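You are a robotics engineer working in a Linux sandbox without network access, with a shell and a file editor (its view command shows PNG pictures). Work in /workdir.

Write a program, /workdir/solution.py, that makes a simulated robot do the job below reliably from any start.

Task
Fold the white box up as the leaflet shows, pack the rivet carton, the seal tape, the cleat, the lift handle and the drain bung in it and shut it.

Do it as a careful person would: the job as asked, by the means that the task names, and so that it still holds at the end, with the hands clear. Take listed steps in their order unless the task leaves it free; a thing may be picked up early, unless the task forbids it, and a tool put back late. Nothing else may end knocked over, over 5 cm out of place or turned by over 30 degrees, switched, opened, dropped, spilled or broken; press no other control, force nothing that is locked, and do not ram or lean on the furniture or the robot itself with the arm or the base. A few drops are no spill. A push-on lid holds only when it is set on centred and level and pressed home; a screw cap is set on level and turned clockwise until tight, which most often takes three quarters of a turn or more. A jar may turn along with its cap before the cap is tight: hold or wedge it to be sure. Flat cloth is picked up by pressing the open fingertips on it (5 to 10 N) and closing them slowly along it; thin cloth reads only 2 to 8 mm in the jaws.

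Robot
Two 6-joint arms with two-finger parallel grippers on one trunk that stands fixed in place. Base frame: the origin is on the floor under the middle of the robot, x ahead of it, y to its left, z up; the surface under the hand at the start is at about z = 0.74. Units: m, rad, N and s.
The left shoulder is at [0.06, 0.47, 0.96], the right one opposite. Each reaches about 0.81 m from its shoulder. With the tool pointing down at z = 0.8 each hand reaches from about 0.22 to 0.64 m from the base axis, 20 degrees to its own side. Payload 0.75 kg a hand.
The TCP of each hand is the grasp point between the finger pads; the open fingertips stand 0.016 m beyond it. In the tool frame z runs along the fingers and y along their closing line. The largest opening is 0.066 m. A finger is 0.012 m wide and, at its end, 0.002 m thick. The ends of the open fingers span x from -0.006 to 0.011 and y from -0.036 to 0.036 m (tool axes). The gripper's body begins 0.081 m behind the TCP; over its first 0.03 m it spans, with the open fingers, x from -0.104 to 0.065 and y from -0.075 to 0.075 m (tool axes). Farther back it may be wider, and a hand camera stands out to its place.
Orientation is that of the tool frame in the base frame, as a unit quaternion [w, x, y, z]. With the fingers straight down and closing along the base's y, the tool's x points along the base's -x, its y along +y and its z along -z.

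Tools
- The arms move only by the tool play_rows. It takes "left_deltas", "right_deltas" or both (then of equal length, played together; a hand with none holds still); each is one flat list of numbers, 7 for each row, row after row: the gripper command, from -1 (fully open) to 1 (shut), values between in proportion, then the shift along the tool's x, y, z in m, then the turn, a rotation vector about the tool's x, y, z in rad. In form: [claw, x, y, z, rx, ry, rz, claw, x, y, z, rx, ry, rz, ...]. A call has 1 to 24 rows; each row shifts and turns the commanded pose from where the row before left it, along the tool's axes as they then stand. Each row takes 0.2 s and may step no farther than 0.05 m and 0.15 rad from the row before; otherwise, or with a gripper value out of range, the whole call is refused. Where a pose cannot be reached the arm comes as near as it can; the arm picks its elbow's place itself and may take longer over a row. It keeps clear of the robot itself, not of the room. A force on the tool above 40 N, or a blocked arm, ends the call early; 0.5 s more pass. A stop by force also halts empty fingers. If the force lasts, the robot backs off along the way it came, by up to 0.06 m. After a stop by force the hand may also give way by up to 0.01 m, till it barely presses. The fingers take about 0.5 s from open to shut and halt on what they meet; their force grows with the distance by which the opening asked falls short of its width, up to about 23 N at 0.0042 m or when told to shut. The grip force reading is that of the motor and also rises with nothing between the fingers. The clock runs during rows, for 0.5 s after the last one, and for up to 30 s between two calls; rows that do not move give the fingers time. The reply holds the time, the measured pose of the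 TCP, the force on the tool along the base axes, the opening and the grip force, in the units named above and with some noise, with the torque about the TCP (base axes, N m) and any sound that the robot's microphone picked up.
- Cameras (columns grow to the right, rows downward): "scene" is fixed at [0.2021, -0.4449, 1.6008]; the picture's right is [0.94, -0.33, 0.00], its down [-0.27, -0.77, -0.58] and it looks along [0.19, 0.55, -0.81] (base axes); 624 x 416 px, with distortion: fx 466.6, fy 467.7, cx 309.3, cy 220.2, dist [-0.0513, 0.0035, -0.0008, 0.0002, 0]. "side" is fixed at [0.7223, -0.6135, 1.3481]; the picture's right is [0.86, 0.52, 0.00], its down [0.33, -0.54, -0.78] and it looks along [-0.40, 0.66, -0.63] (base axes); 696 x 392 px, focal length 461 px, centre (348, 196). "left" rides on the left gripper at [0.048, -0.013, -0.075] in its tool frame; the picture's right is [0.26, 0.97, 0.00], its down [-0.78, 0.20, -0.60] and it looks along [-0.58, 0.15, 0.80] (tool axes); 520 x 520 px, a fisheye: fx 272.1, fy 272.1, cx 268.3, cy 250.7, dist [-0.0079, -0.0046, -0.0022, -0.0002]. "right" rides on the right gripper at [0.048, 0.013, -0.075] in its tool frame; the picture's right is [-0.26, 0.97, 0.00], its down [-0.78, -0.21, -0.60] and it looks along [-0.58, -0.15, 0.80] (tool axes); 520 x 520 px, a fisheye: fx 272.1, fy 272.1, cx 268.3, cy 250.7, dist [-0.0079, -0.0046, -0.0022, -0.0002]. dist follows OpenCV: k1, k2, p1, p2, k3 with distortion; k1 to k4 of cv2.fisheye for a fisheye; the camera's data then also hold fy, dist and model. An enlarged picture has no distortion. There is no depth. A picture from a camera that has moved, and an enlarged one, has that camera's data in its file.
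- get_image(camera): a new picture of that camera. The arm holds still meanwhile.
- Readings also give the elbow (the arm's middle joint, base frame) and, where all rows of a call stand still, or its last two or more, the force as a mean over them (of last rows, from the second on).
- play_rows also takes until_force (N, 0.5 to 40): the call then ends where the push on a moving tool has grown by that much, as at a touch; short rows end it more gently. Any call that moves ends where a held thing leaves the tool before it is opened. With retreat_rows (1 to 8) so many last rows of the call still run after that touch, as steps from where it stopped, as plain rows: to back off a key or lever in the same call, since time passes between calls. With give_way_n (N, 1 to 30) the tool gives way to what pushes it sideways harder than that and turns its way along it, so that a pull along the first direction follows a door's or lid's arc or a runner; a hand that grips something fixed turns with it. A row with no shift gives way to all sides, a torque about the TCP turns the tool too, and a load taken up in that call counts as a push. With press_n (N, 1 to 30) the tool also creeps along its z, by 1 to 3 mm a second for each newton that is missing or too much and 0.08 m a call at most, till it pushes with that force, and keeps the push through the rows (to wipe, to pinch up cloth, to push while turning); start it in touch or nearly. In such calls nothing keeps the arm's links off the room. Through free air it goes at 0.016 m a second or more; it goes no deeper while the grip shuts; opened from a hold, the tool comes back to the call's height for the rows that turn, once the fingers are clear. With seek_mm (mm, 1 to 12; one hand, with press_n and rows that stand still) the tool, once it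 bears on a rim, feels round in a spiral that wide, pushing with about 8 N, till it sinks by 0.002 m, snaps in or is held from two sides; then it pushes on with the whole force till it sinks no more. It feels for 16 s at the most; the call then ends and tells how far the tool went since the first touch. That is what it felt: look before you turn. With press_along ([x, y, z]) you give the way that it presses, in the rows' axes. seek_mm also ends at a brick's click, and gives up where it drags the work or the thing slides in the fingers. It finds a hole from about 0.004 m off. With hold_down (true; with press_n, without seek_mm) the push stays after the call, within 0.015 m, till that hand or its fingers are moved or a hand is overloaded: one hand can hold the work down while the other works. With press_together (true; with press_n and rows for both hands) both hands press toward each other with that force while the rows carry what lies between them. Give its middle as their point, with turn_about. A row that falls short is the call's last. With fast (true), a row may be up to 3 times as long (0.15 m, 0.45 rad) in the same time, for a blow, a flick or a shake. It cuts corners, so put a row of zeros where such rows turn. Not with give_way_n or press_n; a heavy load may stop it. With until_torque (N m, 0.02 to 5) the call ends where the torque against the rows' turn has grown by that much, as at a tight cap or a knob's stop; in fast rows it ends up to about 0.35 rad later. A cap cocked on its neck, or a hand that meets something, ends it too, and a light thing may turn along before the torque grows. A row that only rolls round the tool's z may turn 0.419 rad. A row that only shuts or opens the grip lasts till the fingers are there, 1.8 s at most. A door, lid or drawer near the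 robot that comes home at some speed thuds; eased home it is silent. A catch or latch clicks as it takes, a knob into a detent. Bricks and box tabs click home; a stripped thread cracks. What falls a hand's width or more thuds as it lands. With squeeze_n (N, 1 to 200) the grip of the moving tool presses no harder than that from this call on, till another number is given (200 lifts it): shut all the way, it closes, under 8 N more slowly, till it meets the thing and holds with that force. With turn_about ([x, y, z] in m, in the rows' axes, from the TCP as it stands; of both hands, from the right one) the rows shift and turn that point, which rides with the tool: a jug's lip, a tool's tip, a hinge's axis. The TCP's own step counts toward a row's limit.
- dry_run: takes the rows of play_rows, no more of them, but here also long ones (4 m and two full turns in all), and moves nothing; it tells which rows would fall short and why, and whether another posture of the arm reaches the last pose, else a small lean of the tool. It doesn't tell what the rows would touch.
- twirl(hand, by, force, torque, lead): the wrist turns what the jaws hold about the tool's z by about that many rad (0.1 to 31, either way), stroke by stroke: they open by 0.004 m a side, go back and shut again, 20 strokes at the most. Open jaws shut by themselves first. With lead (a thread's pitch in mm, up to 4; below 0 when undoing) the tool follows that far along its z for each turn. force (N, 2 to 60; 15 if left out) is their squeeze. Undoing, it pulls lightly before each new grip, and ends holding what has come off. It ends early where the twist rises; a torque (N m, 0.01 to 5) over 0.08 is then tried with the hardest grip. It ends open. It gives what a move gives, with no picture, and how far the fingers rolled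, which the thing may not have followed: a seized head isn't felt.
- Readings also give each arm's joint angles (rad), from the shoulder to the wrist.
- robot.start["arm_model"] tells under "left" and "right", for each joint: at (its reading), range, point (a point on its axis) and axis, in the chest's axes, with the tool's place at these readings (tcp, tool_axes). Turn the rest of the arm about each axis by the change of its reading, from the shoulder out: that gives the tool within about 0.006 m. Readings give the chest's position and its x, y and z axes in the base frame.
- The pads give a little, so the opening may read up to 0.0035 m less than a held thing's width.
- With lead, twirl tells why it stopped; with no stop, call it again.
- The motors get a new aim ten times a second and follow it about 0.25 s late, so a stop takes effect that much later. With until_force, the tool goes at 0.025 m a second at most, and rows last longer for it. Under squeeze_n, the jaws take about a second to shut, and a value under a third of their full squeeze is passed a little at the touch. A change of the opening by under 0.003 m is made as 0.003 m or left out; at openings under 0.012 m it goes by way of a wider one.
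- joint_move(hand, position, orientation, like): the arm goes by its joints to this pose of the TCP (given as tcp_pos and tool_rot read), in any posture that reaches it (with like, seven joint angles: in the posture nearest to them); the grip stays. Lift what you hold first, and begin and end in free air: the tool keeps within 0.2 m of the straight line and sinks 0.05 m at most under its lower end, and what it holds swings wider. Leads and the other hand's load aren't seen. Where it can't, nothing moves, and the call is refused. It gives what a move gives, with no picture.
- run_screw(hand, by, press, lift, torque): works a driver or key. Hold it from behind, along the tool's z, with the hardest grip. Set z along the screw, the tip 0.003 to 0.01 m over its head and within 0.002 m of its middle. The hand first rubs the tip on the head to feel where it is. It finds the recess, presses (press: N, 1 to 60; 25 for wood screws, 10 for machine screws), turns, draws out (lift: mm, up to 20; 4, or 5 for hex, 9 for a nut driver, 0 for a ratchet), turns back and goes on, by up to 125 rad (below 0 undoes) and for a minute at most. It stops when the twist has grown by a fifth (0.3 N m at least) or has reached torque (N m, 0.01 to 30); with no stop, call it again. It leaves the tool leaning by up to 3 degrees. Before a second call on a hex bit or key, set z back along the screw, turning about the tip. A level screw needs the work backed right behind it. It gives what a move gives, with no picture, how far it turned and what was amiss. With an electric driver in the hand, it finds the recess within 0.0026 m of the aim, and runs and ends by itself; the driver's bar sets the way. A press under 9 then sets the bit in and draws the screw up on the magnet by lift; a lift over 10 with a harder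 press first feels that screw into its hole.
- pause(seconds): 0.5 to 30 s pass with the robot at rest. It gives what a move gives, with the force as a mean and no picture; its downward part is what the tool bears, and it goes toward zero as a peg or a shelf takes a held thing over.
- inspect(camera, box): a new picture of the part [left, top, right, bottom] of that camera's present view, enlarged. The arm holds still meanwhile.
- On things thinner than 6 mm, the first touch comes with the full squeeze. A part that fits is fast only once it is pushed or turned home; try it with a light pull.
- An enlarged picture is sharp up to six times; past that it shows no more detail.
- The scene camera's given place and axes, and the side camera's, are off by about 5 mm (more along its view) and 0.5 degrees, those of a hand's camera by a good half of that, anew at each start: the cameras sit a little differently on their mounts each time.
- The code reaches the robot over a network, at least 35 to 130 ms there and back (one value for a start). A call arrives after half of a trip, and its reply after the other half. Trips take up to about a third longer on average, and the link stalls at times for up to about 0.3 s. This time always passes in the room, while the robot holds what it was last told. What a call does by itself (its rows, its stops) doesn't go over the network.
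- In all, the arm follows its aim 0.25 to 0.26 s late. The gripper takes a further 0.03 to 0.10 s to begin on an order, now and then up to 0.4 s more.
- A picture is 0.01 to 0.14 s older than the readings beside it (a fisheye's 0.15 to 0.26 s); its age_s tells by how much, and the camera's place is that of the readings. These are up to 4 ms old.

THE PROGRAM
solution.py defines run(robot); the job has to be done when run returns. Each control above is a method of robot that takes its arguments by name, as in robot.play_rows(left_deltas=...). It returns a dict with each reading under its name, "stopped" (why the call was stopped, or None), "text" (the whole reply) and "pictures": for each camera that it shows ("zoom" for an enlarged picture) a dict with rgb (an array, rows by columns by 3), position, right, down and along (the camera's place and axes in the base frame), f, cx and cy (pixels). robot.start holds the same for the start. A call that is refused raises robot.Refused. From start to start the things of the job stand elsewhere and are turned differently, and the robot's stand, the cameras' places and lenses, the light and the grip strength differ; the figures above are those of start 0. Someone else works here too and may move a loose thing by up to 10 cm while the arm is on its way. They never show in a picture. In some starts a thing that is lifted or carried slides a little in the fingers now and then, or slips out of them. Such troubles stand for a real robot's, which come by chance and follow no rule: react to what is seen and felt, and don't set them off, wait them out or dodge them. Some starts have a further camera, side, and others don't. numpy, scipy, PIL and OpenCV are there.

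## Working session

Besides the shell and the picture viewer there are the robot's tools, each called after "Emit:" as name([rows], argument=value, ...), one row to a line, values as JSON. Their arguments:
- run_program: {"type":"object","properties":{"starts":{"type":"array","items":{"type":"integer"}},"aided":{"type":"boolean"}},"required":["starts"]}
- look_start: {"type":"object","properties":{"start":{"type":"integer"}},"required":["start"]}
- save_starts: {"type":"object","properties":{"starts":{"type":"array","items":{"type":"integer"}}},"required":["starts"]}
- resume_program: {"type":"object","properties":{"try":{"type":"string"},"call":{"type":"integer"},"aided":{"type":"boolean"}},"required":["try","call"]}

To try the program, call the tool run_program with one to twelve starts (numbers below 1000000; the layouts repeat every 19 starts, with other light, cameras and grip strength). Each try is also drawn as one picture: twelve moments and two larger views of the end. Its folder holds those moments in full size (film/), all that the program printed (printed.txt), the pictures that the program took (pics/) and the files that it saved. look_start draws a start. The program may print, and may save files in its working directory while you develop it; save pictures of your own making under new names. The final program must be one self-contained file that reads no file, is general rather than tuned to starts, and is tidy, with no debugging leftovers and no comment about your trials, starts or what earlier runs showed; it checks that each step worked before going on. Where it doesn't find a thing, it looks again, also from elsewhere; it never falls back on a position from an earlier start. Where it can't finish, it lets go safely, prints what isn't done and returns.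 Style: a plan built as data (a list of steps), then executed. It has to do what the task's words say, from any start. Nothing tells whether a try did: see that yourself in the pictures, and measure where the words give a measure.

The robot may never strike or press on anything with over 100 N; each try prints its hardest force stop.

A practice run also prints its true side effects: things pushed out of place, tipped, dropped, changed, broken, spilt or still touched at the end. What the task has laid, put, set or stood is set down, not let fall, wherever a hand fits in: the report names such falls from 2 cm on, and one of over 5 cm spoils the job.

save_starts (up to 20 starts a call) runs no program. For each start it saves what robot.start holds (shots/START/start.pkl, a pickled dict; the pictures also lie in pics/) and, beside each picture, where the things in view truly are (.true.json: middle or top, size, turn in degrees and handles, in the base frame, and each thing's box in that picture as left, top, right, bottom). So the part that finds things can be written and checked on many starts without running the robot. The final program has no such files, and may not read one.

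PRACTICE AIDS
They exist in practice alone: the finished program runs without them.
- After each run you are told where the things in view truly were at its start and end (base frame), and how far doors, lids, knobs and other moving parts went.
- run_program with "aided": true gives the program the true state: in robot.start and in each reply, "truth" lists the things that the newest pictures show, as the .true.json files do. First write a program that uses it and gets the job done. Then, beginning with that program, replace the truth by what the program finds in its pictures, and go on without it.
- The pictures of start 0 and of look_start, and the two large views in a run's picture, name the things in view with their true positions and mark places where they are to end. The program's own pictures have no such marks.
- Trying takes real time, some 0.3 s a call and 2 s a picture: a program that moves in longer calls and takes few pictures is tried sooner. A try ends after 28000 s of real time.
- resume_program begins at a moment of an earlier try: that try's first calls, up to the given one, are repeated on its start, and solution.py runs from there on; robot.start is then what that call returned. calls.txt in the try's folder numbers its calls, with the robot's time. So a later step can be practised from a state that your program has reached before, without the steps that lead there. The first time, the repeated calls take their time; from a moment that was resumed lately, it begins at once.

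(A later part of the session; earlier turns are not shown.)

```bash
cd /workdir; grep -n "def \|^class \|^[A-Z_]* = " dev/job.py | head -120; sed -n '/def fold_wing/,$p' solution.py
```

```text
4:PARK = {"left": Goal([0.26, 0.42, 1.05], DOWN, OPEN), "right": Goal([0.27, -0.40, 1.03], DOWN, OPEN)}
5:ROLLED = {"front": 90, "top": 81, "inner": 99}
7:ROUND_BLANK = {
12:OVER_TABLE = {
17:class Job:
18:    def __init__(self, robot):
23:    def tour(self, hand, stations, origin=(0, 0)):
32:    def survey(self):
56:    def loose_things(self, but=None):
59:    def note_things(self, overhead):
66:    def pictures(self, hands, margin):
73:    def watch(self, *hands, shift=0.012, loose=None):
82:    def find_box(self, creases):
95:    def local(self, hand):
99:    def go(self, hand, goal, above=0.0):
106:    def go_alone(self, hand, goal):
110:    def park(self, *hands):
115:    def press(self, **goals):
121:    def hold(self, goal):
125:    def lift(self, *hands, by=0.05):
128:    def take(self, hand, goal, gap, thick=BOARD):
136:    def let_go(self, hand, gap, back=0.04):
141:    def hold_tray(self):
148:    def leave_tray(self):
153:    def best_place(self, paths, things, rising, needed, wanted=0.006):
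159:        def merit(p, least):
183:    def clear_place(self, paths, rising, merit):
193:    def make_room(self, paths, things=(), rising=None, needed=-1):
208:    def slide(self, way, length, force):
227:    def drag(self, way, sides):
240:    def fold_side(self, s):
252:    def pinch_ear(self, s):
269:    def span_side(self, s):
284:    def raise_side(self, s):
304:    def fold_ear(self, s, end):
307:        def hands(box):
324:    def raise_front(self):
350:    def roll_front(self):
371:    def pinch_front(self):
391:    def lock_front(self):
393:        def press_ridge(u, force):
411:    def stand_lid(self):
415:        def paths(box):
440:    def fold_wing(self, s):
444:        def path(box, count):
460:    def crease_wing(self, s):
464:        def path(box):
483:    def fold_flap(self):
487:        def path(box, count):
505:    def ready_tray(self):
511:    def seek_thing(self, thing, near=None):
523:    def follow_up(self, thing, overhead):
533:    def look_at(self, thing, near):
540:    def sight(self, thing, hand, near):
546:    def pack(self, name):
552:    def advance(self, thing):
560:    def carry(self, thing, plan):
573:    def record(self, thing, t):
579:    def shift(self, thing, hand, grip, place):
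586:        def held():
589:        def lower(goal):
629:    def shut_box(self):
637:    def shut_lid(self):
641:        def lid_angle():
645:        def paths(box):
689:    def stand_back(self):
708:PLAN = [
    def fold_wing(self, s):
        """Turn the wing in by its faces."""
        rig, name = self.rig, SIDES[s] + " wing"

        def path(box, count):
            return wing_turn(box, s, np.linspace(box[name], 138, count))

        if self.box[name] < 60:
            self.make_room(lambda box: [{"right": wall_grip(box), "left": [backed(path(box, 1)[0], 0.05, 0.05)] + path(box, 4)}])
            self.hold_tray()
            self.go("left", backed(path(self.box, 1)[0], 0.05, 0.05))
            self.watch("left", loose={"back": (20, 65)})
            self.take("left", path(self.box, 1)[0], 0.05)
            rig.move(speed=0.07, rest=8, left=path(self.box, 9))
            rig.move(speed=0.07, left=wing_turn(self.box, s, (120, 105, 90, 78)))
            self.box[name] = 75
            self.let_go("left", 0.025, 0.06)
            self.watch("left", loose={"back": (20, 65), name: (0, 110)})
        require(self.box[name] > 55, "the wing does not stay up")

    def crease_wing(self, s):
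        """Pinch the wing down on the lid, rolling the hand so that nothing has to slide; it springs back to square."""
        rig, name = self.rig, SIDES[s] + " wing"

        def path(box):
            return wing_pinch(box, s, ((74, 38), (95, 24), (116, 4), (132, -12), (143, -18), (165, 0)))

        self.fold_wing(s)
        if self.box[name] < 88:
            self.make_room(lambda box: [{"right": wall_grip(box), "left": [backed(path(box)[0], 0.105, OPEN)] + path(box)[::2]}])
            self.hold_tray()
            self.go("left", backed(path(self.box)[0], 0.105, OPEN))
            self.watch("left", loose={"back": (20, 65)})
            rig.move(speed=0.07, left=path(self.box)[0].but(gap=OPEN))
            rig.settle("left", 0.002, tries=2)
            rig.move(speed=0.05, rest=14, left=path(self.box)[:1] * 2 + path(self.box))
            rig.move(speed=0.07, left=wing_pinch(self.box, s, ((145, 8), (125, 17), (105, 25), (85, 32)), 8))
            self.box[name] = 93
            self.let_go("left", OPEN, 0.105)
            self.watch("left", loose={"back": (20, 65), name: (50, 110)})
        require(self.box[name] >= 88, "the wing does not stay square")

    def fold_flap(self):
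        """Turn the flap up by its faces. It stays short of square: its spring is what holds the lid shut."""
        rig = self.rig

        def path(box, count):
            return flap_turn(box, np.linspace(box.lid_angles, (35, 0, 118), count))

        if self.box["flap"] < 55:
            self.make_room(lambda box: [{"right": wall_grip(box), "left": [backed(path(box, 1)[0], 0.04, 0.05)] + path(box, 4)}])
            self.hold_tray()
            self.go("left", backed(path(self.box, 1)[0], 0.04, 0.05))
            self.watch("left", loose={"back": (15, 65)})
            self.take("left", path(self.box, 1)[0], 0.05)
            rig.move(rest=12, left=path(self.box, 9))
            rig.move(left=flap_turn(self.box, np.linspace((35, 0, 118), (42, 0, 66), 5)))
            self.box["flap"] = 66
            self.let_go("left", 0.03)
            self.watch("left", loose={"back": (10, 80), "flap": (0, 110)})
        self.leave_tray()
        require(self.box["flap"] > 50, "the flap does not stay up")

    # ------------------------------------------------------------ packing
    def ready_tray(self):
        """Bring the tray within the right hand's reach, if there is room for it."""
        self.make_room(lambda box: [slot_reach(box, "right", thing) for thing in self.things.values()],
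                       self.loose_things(), needed=-0.004)
        self.park()

    def seek_thing(self, thing, near=None):
        """Look for a thing where it should be, then all over the table; tells whether it was seen."""
        if near is not None and self.look_at(thing, near):
            return True
        views = []
        for h in HANDS:
            self.park()
            views += self.tour(h, OVER_TABLE[h])
        overhead = Overhead(views, self.box)
        self.note_things(overhead)
        return self.follow_up(thing, overhead)

    def follow_up(self, thing, overhead):
        """Look closely at the likeliest places for a thing, one after another; tells whether it was seen."""
        ruled_out = [other.t[:3, 3] for other in self.loose_things(but=thing)]
        for _ in range(3):
            score, t = thing.find(overhead, *WITHIN_REACH, ruled_out)
            if score > 0.15 and self.look_at(thing, t[:3, 3]):
                return True
            ruled_out.append(t[:3, 3])
        return False

    def look_at(self, thing, near):
        """Look for a thing at a place, from another slant at each attempt; tells whether it was seen."""
        tilts = np.roll((0, 20, 40), -self.attempt)
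        (hand, goal), = self.rig.roomiest({h: look_down(h, near, tilt)} for tilt in tilts for h in HANDS[::-1]).items()
        self.go_alone(hand, goal)
        return self.sight(thing, hand, near)

    def sight(self, thing, hand, near):
        score, t = thing.find(Overhead([self.rig.look(hand)], self.box), near, 0.12)
        thing.t = t if score > thing.sure else None
        return score > thing.sure

    def pack(self, name):
        for _ in range(8):
            if name in self.things:
                self.advance(self.things[name])
        require(name not in self.things, f"the {name} could not be held")

    def advance(self, thing):
        """Bring a thing into the box or nearer to it. Every other attempt first brings the tray to the right hand."""
        rig, hands = self.rig, HANDS[self.attempt % 2:]
        require(thing.t is not None or self.seek_thing(thing), f"the {thing.name} was not found")
        rig.ground.mark(self.loose_things())
        self.make_room(lambda box: [rig.roomiest(slot_reach(box, h, thing) for h in hands)], [thing])
        self.carry(thing, Packer.plan)

    def carry(self, thing, plan):
        """Move a thing as a packer plans it, if a last look shows it where it was planned for."""
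        self.rig.ground.mark(self.loose_things(but=thing))
        planned, (hand, grip, place) = thing.t, plan(Packer(self.rig, self.box, thing))
        hover = before_grasp(thing, planned, *grip)
        self.go_alone(hand, hover)
        if not self.sight(thing, hand, planned[:3, 3]):
            require(self.seek_thing(thing, planned[:3, 3]), f"the {thing.name} was not found")
            self.go_alone(hand, hover)
        if thing.align(planned):
            self.shift(thing, hand, grip, place)

    def record(self, thing, t):
        """Keep where a thing now lies; once in the tray, it is no longer among those to pack."""
        thing.t = t
        if in_tray(self.box, t):
            del self.things[thing.name]

    def shift(self, thing, hand, grip, place):
        """Take a thing and set it down at a place; if it is lost on the way, see where it went."""
        rig, width, squeeze = self.rig, thing.width(grip[0]), thing.squeeze
        take, drop = grasp(thing, thing.t, *grip), grasp(thing, place, *grip[:2], 0, *grip[3:]).but(gap=0)
        drawn = len(grip) > 3
        lift = UP * (0.001 if drawn else CARRY)

        def held():
            return bool(0.4 * width < rig.gap(hand) < width + (0.024 if drawn else 0.012))

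        def lower(goal):
            rig.settle(hand, 0.0015, tries=2, squeeze=squeeze)
            rig.move(speed=0.05, squeeze=squeeze, **{hand: goal})
            for _ in range(2):
                if rig.miss(hand)[2] < -0.003 and rig.reply[hand + "_ft_force"][2] < 6:
                    rig.settle(hand, axes=UP, tries=1, squeeze=squeeze)

        rig.move(**{hand: take.but(UP * 0.028)})
        lower(take)
        require(rig.miss(hand)[2] > -0.007, "the fingers met something")
        rig.move(rest=7, squeeze=squeeze, **{hand: take.but(gap=0)})
        self.taken_at[hand], rig.lost_at = take, take.p
        for path in ([take.but(lift, gap=0)], rig.detour(hand, take.but(lift), drop.but(lift))):
            if held():
                rig.move(speed=0.12, squeeze=squeeze, **{hand: path})
        if held() and in_tray(self.box, place):
            slot = inv(self.box.t) @ place
            self.watch(hand, shift=0.035)
            place = self.box.t @ slot
            drop = grasp(thing, place, *grip[:2]).but(gap=0)
            rig.move(squeeze=squeeze, **{hand: drop.but(UP * CARRY)})
        if held():
            lower(drop)
        arrived = held()
        del self.taken_at[hand]
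        if arrived:
            self.record(thing, place)
        here = rig.here(hand).but(gap=min(rig.gap(hand) + 0.007, OPEN))
        rig.move(**{hand: [here] * 4 + [here.but(UP * (drop.p[2] + CARRY - here.p[2]))]})
        if not arrived:
            thing.fell()
            if not self.seek_thing(thing, rig.lost_at):
                require(in_tray(self.box, pose(rig.lost_at, DOWN), 0.03), f"the {thing.name} was lost")
                thing.t = self.box.t
            self.record(thing, thing.t)

    # ------------------------------------------------------------ shutting
    def shut_box(self):
        if self.box["back"] + self.box["lid"] < 170:
            self.shut_lid()
        self.park("right")
        views = self.watch("left", shift=0.025, loose=dict.fromkeys(("back", "lid"), (0, 95)))
        require(self.box["back"] + self.box["lid"] >= 170, "the lid does not stay shut")
        require(not any(splayed(self.box, views, side + " wing") for side in SIDES.values()), "a wing sticks out")

    def shut_lid(self):
        """Raise the back wall, fold the lid down with the wings inside, tuck the flap in and press the lid home."""
        rig = self.rig

        def lid_angle():
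            _, v, z = self.local("left")
            return np.degrees(np.arctan2(76.5 - v, z - 50.6)) + 1.5

        def paths(box):
            return [{"left": lid_raise(box)[::3], "right": from_front(box, -100, 40)},
                    {"left": [lid_push(box, a, 90) for a in (60, 84)],
                     "right": [flap_push(box, 60, 66, 10), from_front(box, -62, 62)]}]

        rig.ground.mark(self.loose_things())
        if self.box["lid"] < 20:  # a lid that is bent already leaves no room for taking the tray by a side
            self.make_room(paths)
        self.go("right", from_front(self.box, -100, 40).but(gap=0.05), 0.08)
        self.go("left", lid_raise(self.box)[0])
        self.watch(*HANDS, loose={"back": (15, 70)})
        box = self.box
        rig.move(right=[from_front(box, *place) for place in ((-100, 100), (-100, 40), (-80, 40))])
        self.box = box.copy({"back": 50, "lid": 38})
        rig.move(speed=0.08, left=lid_raise(box))
        rig.move(speed=0.04, left=[lid_push(box, *step) for step in np.linspace((max(box["lid"], 30), 60), (60, 90), 4)])
        require(lid_angle() > 53, "the wings did not go in")
        rig.move(right=[from_front(box, -105, z) for z in (50, 115)])
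        lid = lid_angle()
        rig.move(right=flap_push(box, lid, box["flap"], 10))
        rig.settle("right", 0.002, tries=2)
        rig.move(speed=0.04, right=[flap_push(box, lid, a) for a in (box["flap"], 82, 98)])
        rig.move(speed=0.03, left=lid_push(box, 70, 90, 1), right=from_front(box, -63, 69))
        for place in ((-61, 60), (-55, 64), (-50, 65), (-45, 66)):  # a flap that lands on the wall is pushed off inwards
            rig.move(speed=0.02, left=lid_push(box, 78, 90, 1), right=from_front(box, *place))
            if lid_angle() > 76:
                break
        require(lid_angle() > 76, "the flap does not clear the wall")
        rig.move(speed=0.03, left=lid_push(box, 84, 90, 5), right=from_front(box, -74, 62))
        require(lid_angle() > 80, "the flap did not go in")
        rig.move(right=[from_front(box, -110, 75), from_front(box, -150, 120).but(gap=0.06)])
        rig.move(speed=0.04, rest=10, left=lid_push(box, 90, 90, 16))
        self.box = box.copy({"back": 88, "lid": 92, "flap": 88})
        self.lift("left", by=0.14)
        rig.wait(3)

    # ------------------------------------------------------------ when a step has failed
    def stand_back(self):
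        """Set down what is held, let go and take the hands away."""
        rig = self.rig
        for h in HANDS:
            with contextlib.suppress(Trouble):
                if h in self.taken_at:
                    back = self.taken_at.pop(h).but(gap=0)
                    above = rig.goal[h].but(UP * max(back.p[2] + CARRY - rig.goal[h].p[2], 0))
                    rig.move(squeeze=7, **{h: [above] + rig.detour(h, above, back.but(UP * CARRY)) + [back]})
            with contextlib.suppress(Trouble):
                if np.linalg.norm(rig.goal[h].p - PARK[h].p) > 0.01:
                    self.let_go(h, min(rig.gap(h) + 0.016, OPEN), 0.06)
        if self.box:
            self.box = pitched(self.box, 0)
            self.park()


FRONT, LID = list(ROLLED), ["back", "lid", "flap"]
# Each step: what it is, how it is done and with what, and the creases that it may have moved if it fails.
PLAN = [
    ("find the blank and the things", Job.survey, (), []),
    *[(f"fold the {SIDES[s]} side up", Job.fold_side, (s,), [SIDES[s], ear_name(s, -1), ear_name(s, 1)]) for s in (1, -1)],
    *[(f"fold the {ear_name(*ear)} in", Job.fold_ear, ear, [ear_name(*ear)]) for ear in ((-1, 1), (1, 1), (1, -1), (-1, -1))],
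    ("raise the front wall", Job.raise_front, (), ["front"]),
    ("roll the inner wall over", Job.roll_front, (), FRONT),
    ("press the tabs home", Job.lock_front, (), FRONT),
    ("lift the lid off the table", Job.stand_lid, (), ["back"]),
    *[(f"{verb} the {SIDES[s]} wing", step, (s,), ["back", SIDES[s] + " wing"])
      for s in (1, -1) for verb, step in (("fold", Job.fold_wing), ("crease", Job.crease_wing))],
    ("fold the flap", Job.fold_flap, (), LID),
    ("bring the tray near the things", Job.ready_tray, (), []),
    *[(f"pack the {entry[0]}", Job.pack, entry[:1], []) for entry in THINGS],
    ("shut the lid", Job.shut_box, (), LID),
    ("take the hands away", Job.park, (), []),
]
ATTEMPTS = 5


def carry_out(job, step, args, creases):
    """Do a step; after trouble stand back, see how the box lies and try again. Gives the last trouble, if it never worked."""
    trouble = None
    for attempt in range(ATTEMPTS):
        job.attempt = attempt
        try:
            if attempt:
                job.stand_back()
                if job.box:
                    job.find_box(creases)
            step(job, *args)
            return None
        except (Trouble, job.rig.robot.Refused, ValueError) as error:
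            trouble = error
    return trouble


def run(robot):
    job = Job(robot)
    for k, (what, *how) in enumerate(PLAN):
        trouble = carry_out(job, *how)
        if trouble:
            with contextlib.suppress(Trouble, robot.Refused):
                job.stand_back()
            print(f"Could not {what}: {trouble}.")
            print("Not done:", "; ".join(entry[0] for entry in PLAN[k:]))
            return
        print("Done:", what + (f" (attempt {job.attempt + 1})" if job.attempt else ""))
```

```bash
cd /workdir && ls runs/144_start427/pics/*.png | tail -40 | xargs -n1 basename | tr '\n' ' '
```

```text
563_zoom.png 566_left.png 569_left.png 577_zoom.png 578_left.png 579_zoom.png 585_left.png 593_zoom.png 594_left.png 595_zoom.png 602_zoom.png 603_right.png 604_left.png 605_zoom.png 625_left.png 627_right.png 628_zoom.png 629_right.png 630_left.png 631_zoom.png 635_zoom.png 636_right.png 637_left.png 638_zoom.png 656_zoom.png 657_left.png 658_zoom.png 662_left.png 664_right.png 665_zoom.png 666_right.png 667_left.png 668_zoom.png 672_zoom.png 673_right.png 674_left.png 675_zoom.png 692_zoom.png 693_left.png 694_zoom.png 
```

```bash
cd /workdir && P=runs/144_start427/pics; python3 dev/mont.py 4 420 $P/602_zoom.png $P/603_right.png $P/604_left.png $P/605_zoom.png $P/628_zoom.png $P/629_right.png $P/630_left.png $P/631_zoom.png $P/656_zoom.png $P/666_right.png $P/657_left.png $P/658_zoom.png $P/692_zoom.png $P/673_right.png $P/693_left.png $P/694_zoom.png; grep -n "" runs/144_start427/calls.txt | sed -n '545,580p' | cut -c1-170; sed -n '/^def splayed/,/^$/p' solution.py
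```

```text
545:545 960.4 s play_rows
546:546 962.8 s play_rows
547:547 965.2 s play_rows
548:548 969.7 s play_rows
549:549 974.3 s play_rows
550:550 974.4 s inspect
551:551 974.5 s get_image
552:552 974.6 s get_image
553:553 974.6 s inspect
554:554 976.9 s play_rows
555:555 982.0 s play_rows
556:556 984.8 s play_rows
557:557 986.6 s play_rows
558:558 987.6 s play_rows
559:559 988.4 s play_rows
560:560 989.2 s play_rows
561:561 991.0 s play_rows
562:562 992.4 s play_rows
563:563 993.6 s play_rows
564:564 994.5 s play_rows
565:565 995.6 s play_rows
566:566 996.6 s play_rows
567:567 998.8 s play_rows
568:568 1001.0 s play_rows
569:569 1005.6 s play_rows
570:570 1010.4 s play_rows
571:571 1012.4 s play_rows
572:572 1012.4 s get_image
573:573 1015.8 s play_rows
574:574 1015.9 s get_image
575:575 1016.0 s inspect
576:576 1016.1 s get_image
577:577 1016.2 s get_image
578:578 1016.2 s inspect
579:579 1023.5 s play_rows
580:580 1029.0 s play_rows
def splayed(box, views, name):
    """Whether a panel that should be folded is plainly seen sticking out."""
    pick = np.flatnonzero(EDGE_PANEL == INDEX[name])
    return max(sum(v.evidence(box.copy({name: angle}), pick) for v in views) for angle in range(-10, 31, 4)) > 35
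```

View /workdir/pics/a.png

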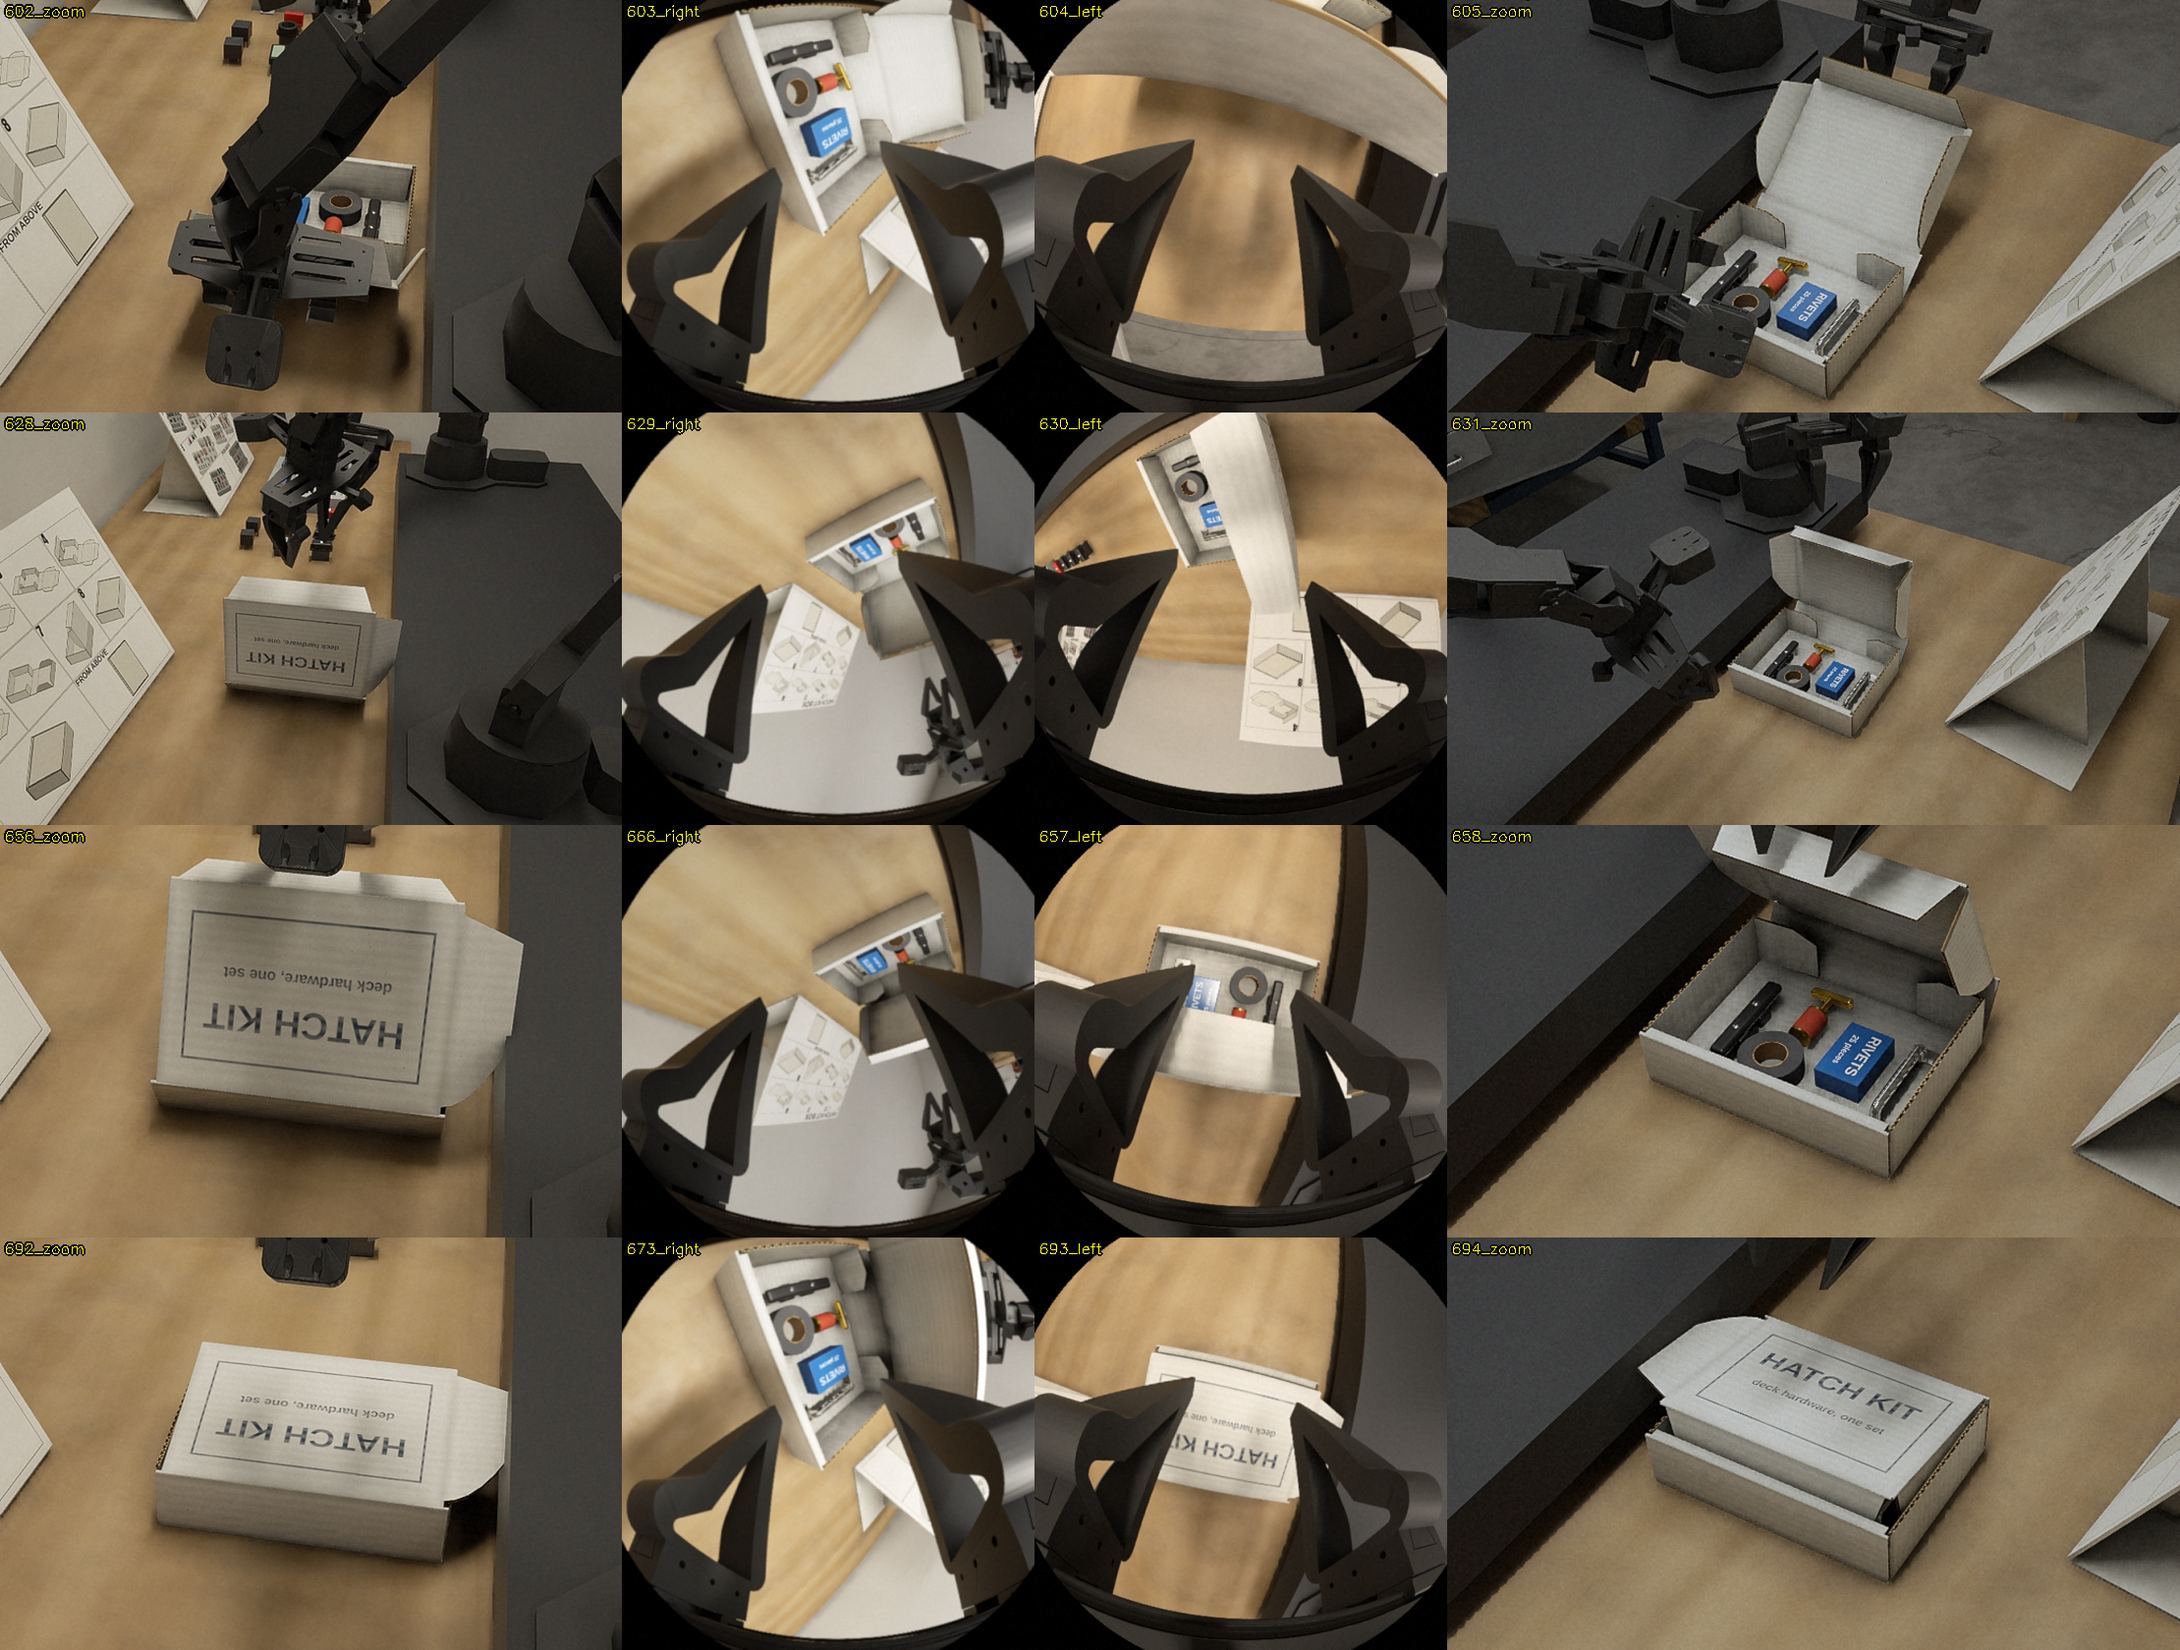

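```bash
cd /workdir && P=runs/144_start427/pics; ls $P/*.png | xargs -n1 basename | awk -F_ '$1>330 && $1<600' | tr '\n' ' '; Z=$(ls $P/*_zoom.png | awk -F'[/_]' '$5>370 && $5<600' | awk 'NR%2==0'); echo; echo $Z | wc -w; python3 dev/mont.py 5 280 $Z
```

```text
331_zoom.png 332_left.png 333_zoom.png 337_zoom.png 338_left.png 339_zoom.png 355_zoom.png 356_right.png 357_zoom.png 370_zoom.png 371_left.png 372_zoom.png 376_zoom.png 377_right.png 378_zoom.png 384_zoom.png 385_left.png 386_zoom.png 396_zoom.png 397_left.png 398_zoom.png 401_zoom.png 402_left.png 403_zoom.png 412_zoom.png 413_left.png 414_zoom.png 416_zoom.png 417_left.png 418_zoom.png 425_zoom.png 426_left.png 427_zoom.png 429_zoom.png 430_left.png 431_zoom.png 438_zoom.png 439_left.png 440_zoom.png 444_zoom.png 445_left.png 446_zoom.png 453_zoom.png 454_left.png 455_zoom.png 457_zoom.png 458_left.png 459_zoom.png 468_zoom.png 469_left.png 470_zoom.png 475_right.png 488_left.png 491_right.png 500_zoom.png 501_left.png 502_zoom.png 512_right.png 519_zoom.png 520_right.png 521_zoom.png 528_left.png 540_left.png 547_zoom.png 548_left.png 549_zoom.png 561_zoom.png 562_left.png 563_zoom.png 566_left.png 569_left.png 577_zoom.png 578_left.png 579_zoom.png 585_left.png 593_zoom.png 594_left.png 595_zoom.png 
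19
```

View /workdir/pics/a.png

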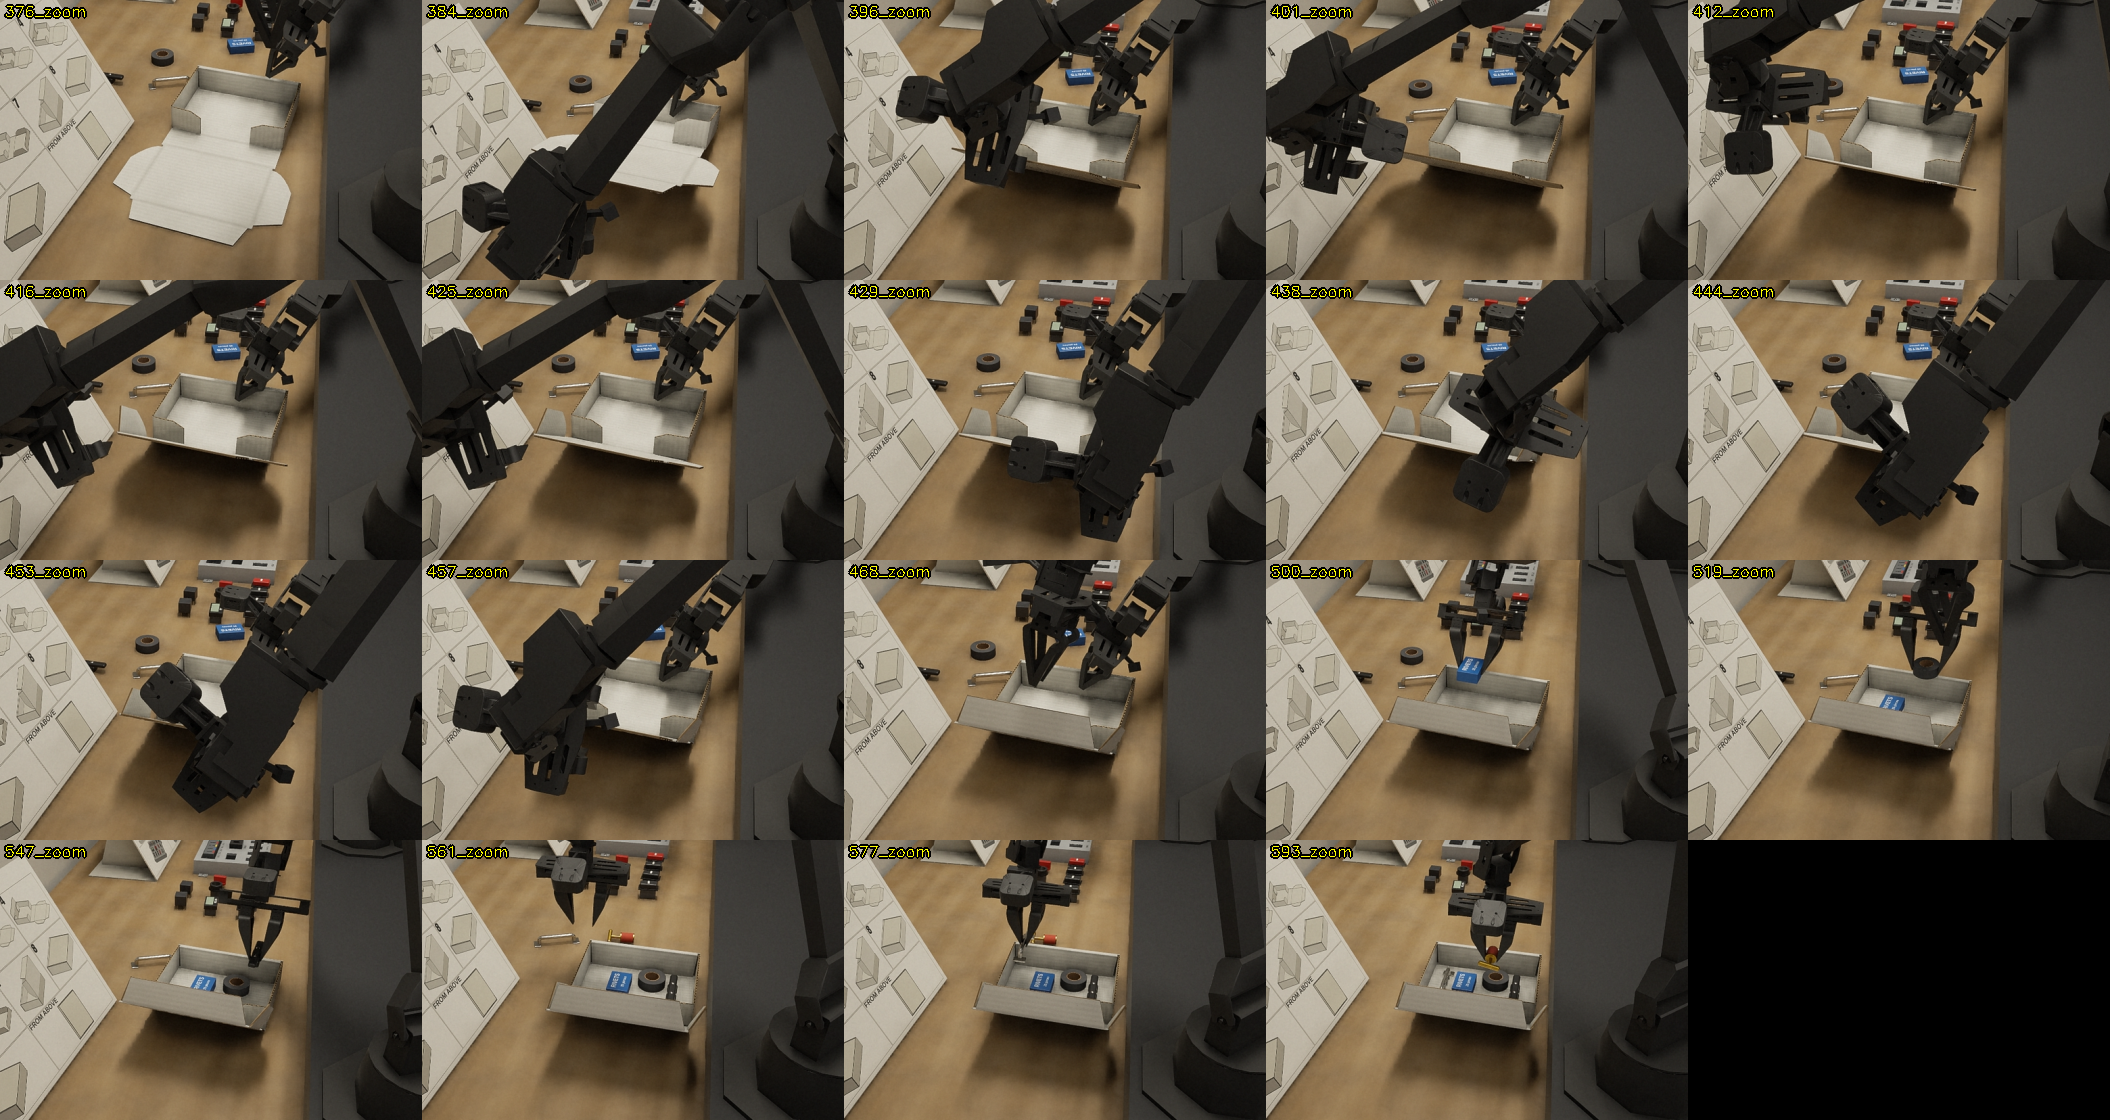

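```bash
cd /workdir && P=runs/144_start427/pics; python3 dev/mont.py 3 460 $P/521_zoom.png $P/549_zoom.png $P/563_zoom.png $P/519_zoom.png $P/547_zoom.png $P/561_zoom.png; sed -n '/^class Job/,/def fold_side/p' dev/job.py
```

```text
class Job:
    def __init__(self, robot):
        self.rig, self.box, self.taken_at, self.attempt = Rig(robot), None, {}, 0
        self.things = {entry[0]: Thing(*entry) for entry in THINGS}

    # ------------------------------------------------------------ looking
    def tour(self, hand, stations, origin=(0, 0)):
        views = []
        for place, tilt, heading, side in stations:
            goal = Goal(np.add([*origin, TABLE], place), aim(lean(tilt, heading), x=level(side)), OPEN)
            self.rig.move(speed=0.2, rest=2, **{hand: self.rig.way(hand, self.rig.goal[hand], goal)})
            views.append(self.rig.look(hand))
            self.rig.learn_trim(hand)
        return views

    def survey(self):
        """Find the blank, calibrate arms and cameras on it, and find what else is on the table."""
        rig = self.rig
        rig.move(speed=0.2, **PARK)
        fixed, own = [rig.look(name) for name in rig.lenses if name not in HANDS], []
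        rough = find_blank(fixed + [View(rig.robot.start["pictures"]["left"], "left")], [0.4, 0.1], 0.3,
                           np.radians(np.arange(-180, 180, 5)))[1]
        for h, farthest in zip(HANDS, (0.25, 0.16)):
            origin = np.clip(rough.t[:2, 3], (0.34, 0.05), (0.40, farthest))
            views = self.tour(h, ROUND_BLANK[h], origin) + self.tour(h, OVER_TABLE[h])
            rig.cal.mount[h] = find_mount(views, rig.cal.mount[h])
            rig.move(speed=0.2, **{h: PARK[h]})
            own += views
        box, used = rig.cal.add(fixed + own, rough)
        require(min(map(used.count, HANDS)) >= 3, "the blank was not seen well")
        for view in own:
            rig.place(view)
        self.box, overhead = box, Overhead(own)
        self.note_things(overhead)
        rig.ground.survey(overhead, box, self.loose_things())
        for thing in self.things.values():
            if thing.t is None and self.follow_up(thing, overhead):
                rig.ground.survey(overhead, box, self.loose_things())

    def loose_things(self, but=None):
        return [t for t in self.things.values() if t.t is not None and t is not but]

    def note_things(self, overhead):
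        for thing in self.things.values():
            score, t = thing.find(overhead, *WITHIN_REACH)
            if score > thing.sure:
                thing.t = t
            note_thing(thing, score, t)

    def pictures(self, hands, margin):
        balls = box_balls(self.box)[:, :3]
        middle = (balls.min(0) + balls.max(0)) / 2
        radius = np.linalg.norm(balls - middle, axis=1).max() + margin
        return [self.rig.look(name) if name in HANDS else self.rig.look(name, middle, radius)
                for name in self.rig.lenses if name in hands or name not in HANDS]

    def watch(self, *hands, shift=0.012, loose=None):
        """Fit the box to new pictures from the fixed cameras and these hands; gives the pictures."""
        box, views = self.box.copy(), self.pictures(hands, shift)
        matched, sought = locate(box, views, shift, loose or {})
        compare(box, views, matched, sought, loose)
        require(matched.sum() > max(60, 0.3 * sought.sum()), "the box is not seen where it should be")
        self.box = box
        return views

    def find_box(self, creases):
        """Look for the box with both hands, from one side after another. A wing that was not yet turned cannot be square."""
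        loose = {name: (-30 if "ear" in name else -4, min(self.box[name] + 55, 100) if "wing" in name else 100)
                 for name in creases}
        for heading in (0, 50, -50):
            x, y = np.clip(self.box.t[:2, 3], (0.3, 0.05), (0.42, 0.3))
            self.tour("left", [((x, y + 0.1, 0.25), 15, -60, 150 + heading)])
            self.tour("right", [((x, y - 0.22, 0.2), 30, 70, 250 + heading)])
            with contextlib.suppress(Trouble):
                return self.watch(*HANDS, shift=0.13, loose=loose)
        raise Trouble("the box was not found")

    # ------------------------------------------------------------ small moves
    def local(self, hand):
        """The fingertips in the box's axes (mm)."""
        return (self.rig.tip(hand)[:3, 3] - [*self.box.t[:2, 3], TABLE]) @ rz(self.box.yaw) * 1000

    def go(self, hand, goal, above=0.0):
        """Travel to a place in free air; the other hand gives way if it is idle."""
        rig, other = self.rig, self.rig.goal[OTHER[hand]]
        if other.gap > 0.02 and not other.push.any() and rig.rooms(**rig.goal | {hand: goal})["the other arm"] < 0.02:
            rig.travel(OTHER[hand], PARK[OTHER[hand]], box_balls(self.box))
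        rig.travel(hand, goal.but(UP * above, push=(0, 0, 0)), box_balls(self.box))

    def go_alone(self, hand, goal):
        self.park(OTHER[hand])
        self.go(hand, goal)

    def park(self, *hands):
        for h in hands or HANDS:
            if np.linalg.norm(self.rig.goal[h].p - PARK[h].p) > 0.01:
                self.go(h, PARK[h])

    def press(self, **goals):
        for h, goal in goals.items():
            self.go(h, goal, 0.012)
            self.rig.settle(h, 0.002, tries=2)
        self.rig.move(speed=0.04, **goals)

    def hold(self, goal):
        if np.linalg.norm(goal.p - self.rig.goal["right"].p) > 0.012:
            self.press(right=goal)

    def lift(self, *hands, by=0.05):
        self.rig.move(rest=1, **{h: [self.rig.here(h), self.rig.here(h).but(UP * by)] for h in hands})

    def take(self, hand, goal, gap, thick=BOARD):
        """Come in with open jaws and shut them on board of that thickness."""
        self.rig.move(speed=0.07, **{hand: goal.but(gap=gap)})
        require(np.linalg.norm(self.rig.miss(hand)) < 0.009, "the fingers met something")
        self.rig.settle(hand, 0.002, tries=2)
        self.rig.move(rest=2, **{hand: goal})
        require(0.3 * thick < self.rig.gap(hand) < thick + 0.003, "the fingers missed the board")

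    def let_go(self, hand, gap, back=0.04):
        rig = self.rig
        here = rig.here(hand).but(gap=gap)
        rig.move(rest=1, **{hand: [here] * 3 + [rig.past_deck(hand, backed(here, k * back)) for k in (0.5, 1)]})

    def hold_tray(self):
        if np.linalg.norm(wall_grip(self.box).p - self.rig.goal["right"].p) > 0.02:
            self.go("right", backed(wall_grip(self.box), 0.055, 0.04))
            self.watch("right")
            self.take("right", wall_grip(self.box), 0.04, 3 * BOARD)
            self.rig.move(right=self.rig.goal["right"].but(push=-4 * UP))

    def leave_tray(self):
        if np.linalg.norm(wall_grip(self.box).p - self.rig.goal["right"].p) < 0.02:
            self.let_go("right", 0.03, 0.06)

    # ------------------------------------------------------------ making room
    def best_place(self, paths, things, rising, needed, wanted=0.006):
        """The merit of the place for the box, near where it lies, that leaves most room, and the box at that place."""
        rig, now = self.rig, np.array([*self.box.t[:2, 3], self.box.yaw])
        states = [self.box] + [self.box.copy({rising: angle}) for angle in (20, 40) if rising]
        shape = np.unique(np.vstack([box_balls(box.put(0, 0, 0), 0.015) for box in states]), axis=0)

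        def merit(p, least):
            cost, balls = 0.012 * np.linalg.norm((p - now) * [1, 1, 0.15]), shape.copy()
            balls[:, :2] = shape[:, :2] @ rz(p[2])[:2, :2].T + p[:2]
            clear = min(rig.ground.room(balls), off_deck(balls))
            room = wanted if p is now else min(wanted, clear - 0.003, 5 * clear)
            if rising:
                room = min(room, off_deck(balls) - 0.009)
            for thing in things:
                room = min(room, 0.2 * (cdist(balls[:, :2], thing.t[None, :2, 3]).min() - 0.06))
            for path in paths(self.box.put(*p)) if room - cost > least else ():
                room = min(room, rig.room(**path)) if room - cost > least else room
            return room - cost

        stay = merit(now, -1)
        best = max(stay + 0.002, needed), now
        if stay < 0.001:
            grid = list(itertools.product(np.arange(0.30, 0.47, 0.03), np.arange(0.06, 0.31, 0.04), (-0.4, -0.2, 0, 0.2)))
            steps = np.array(list(itertools.product((-1, 0, 1), repeat=3))) * [0.01, 0.014, 0.07]
            for k in range(3):
                for p in best[1] + steps / k if k else np.array(grid):
                    best = max(best, (merit(p, best[0]), p), key=first)
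            note_place(stay, best, paths)
        return best[0], self.box.put(*best[1])

    def clear_place(self, paths, rising, merit):
        """Move a thing to pack aside, if it keeps the box from a place of more merit; tells whether there was one."""
        self.rig.ground.mark([])
        better, place = self.best_place(paths, (), rising, -1)
        thing = next((t for t in self.loose_things() if better > merit + 0.003 and off_box(place, t, t.t) < 0.005), None)
        if thing:
            self.carry(thing, lambda packer: packer.aside(place))
        self.rig.ground.mark(self.loose_things())
        return bool(thing)

    def make_room(self, paths, things=(), rising=None, needed=-1):
        """Bring the box to where there is room for the hands' paths, for taking these things and for a rising panel."""
        for attempt in range(7):
            merit, place = self.best_place(paths, things, rising, needed)
            if rising and merit < -0.007 and self.clear_place(paths, rising, merit):
                continue
            step = difference(place.t, self.box.t)
            length = np.linalg.norm(step * [1, 1, 1, 0, 0, 0.15])
            if length < 0.008:
                return
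            way = [self.box.put(*(self.box.t[:2, 3] + k * step[:2]), self.box.yaw + k * step[5]) for k in np.linspace(0, 1, 6)]
            sides = [s for s in SIDES if self.box[SIDES[s]] > 75]
            self.leave_tray()
            self.drag(way, sides) if sides else self.slide(way, length, 5 + 1.5 * attempt)

    def slide(self, way, length, force):
        """Slide the flat blank with both hands pressing on it, as far as they have room; it follows them only in part."""
        rig = self.rig
        for count, front in ((6, (-155, -100)), (4, (-155, -100)), (3, (-155, -100, -40))):
            pads = {h: rig.roomiest({h: pad_path(way[:count], h, u, v, tilt, skew)} for v in vs for skew in (0, -20, 20)
                                    for tilt in (20, 32, 44) for u in (0, -60, 70))[h]
                    for h, vs in zip(HANDS, ((150, 40), front))}
            if rig.room(**pads) > -0.002:
                break
        self.press(**{h: pads[h][0] for h in HANDS})
        for h in HANDS:
            rig.learn_fingers(h)
        print("   fingers", *[round(rig.cal.fingers[h][2, 3] * 1000, 1) for h in HANDS])
        drag = {h: force * unit(pads[h][-1].p - pads[h][0].p) for h in HANDS}
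        rig.move(speed=0.14, **{h: [g.but(push=g.push + drag[h]) for g in pads[h][1:]] for h in HANDS})
        self.box = way[count // 2]
        self.lift(*HANDS, by=0.08)
        self.watch(*HANDS, shift=0.025 + 0.55 * length)

    def drag(self, way, sides):
        """Move the box by one of its upright sides."""
        self.park("right")
        paths = ([side_grip(box, s, tilt).but(gap=0.034) for box in way] for tilt in (0, 20) for s in sides)
        path = self.rig.roomiest({"left": [backed(p[0], 0.05)] + p + [backed(p[-1], 0.05)]} for p in paths)["left"]
        self.go("left", path[0])
        self.take("left", path[1].but(gap=0), 0.034)
        self.rig.move(left=[g.but(UP * 0.001, gap=0) for g in path[1:-1]])
        self.box = way[-1]
        self.let_go("left", 0.034, 0.09)
        self.watch("left", shift=0.025)

    # ------------------------------------------------------------ folding
    def fold_side(self, s):
```

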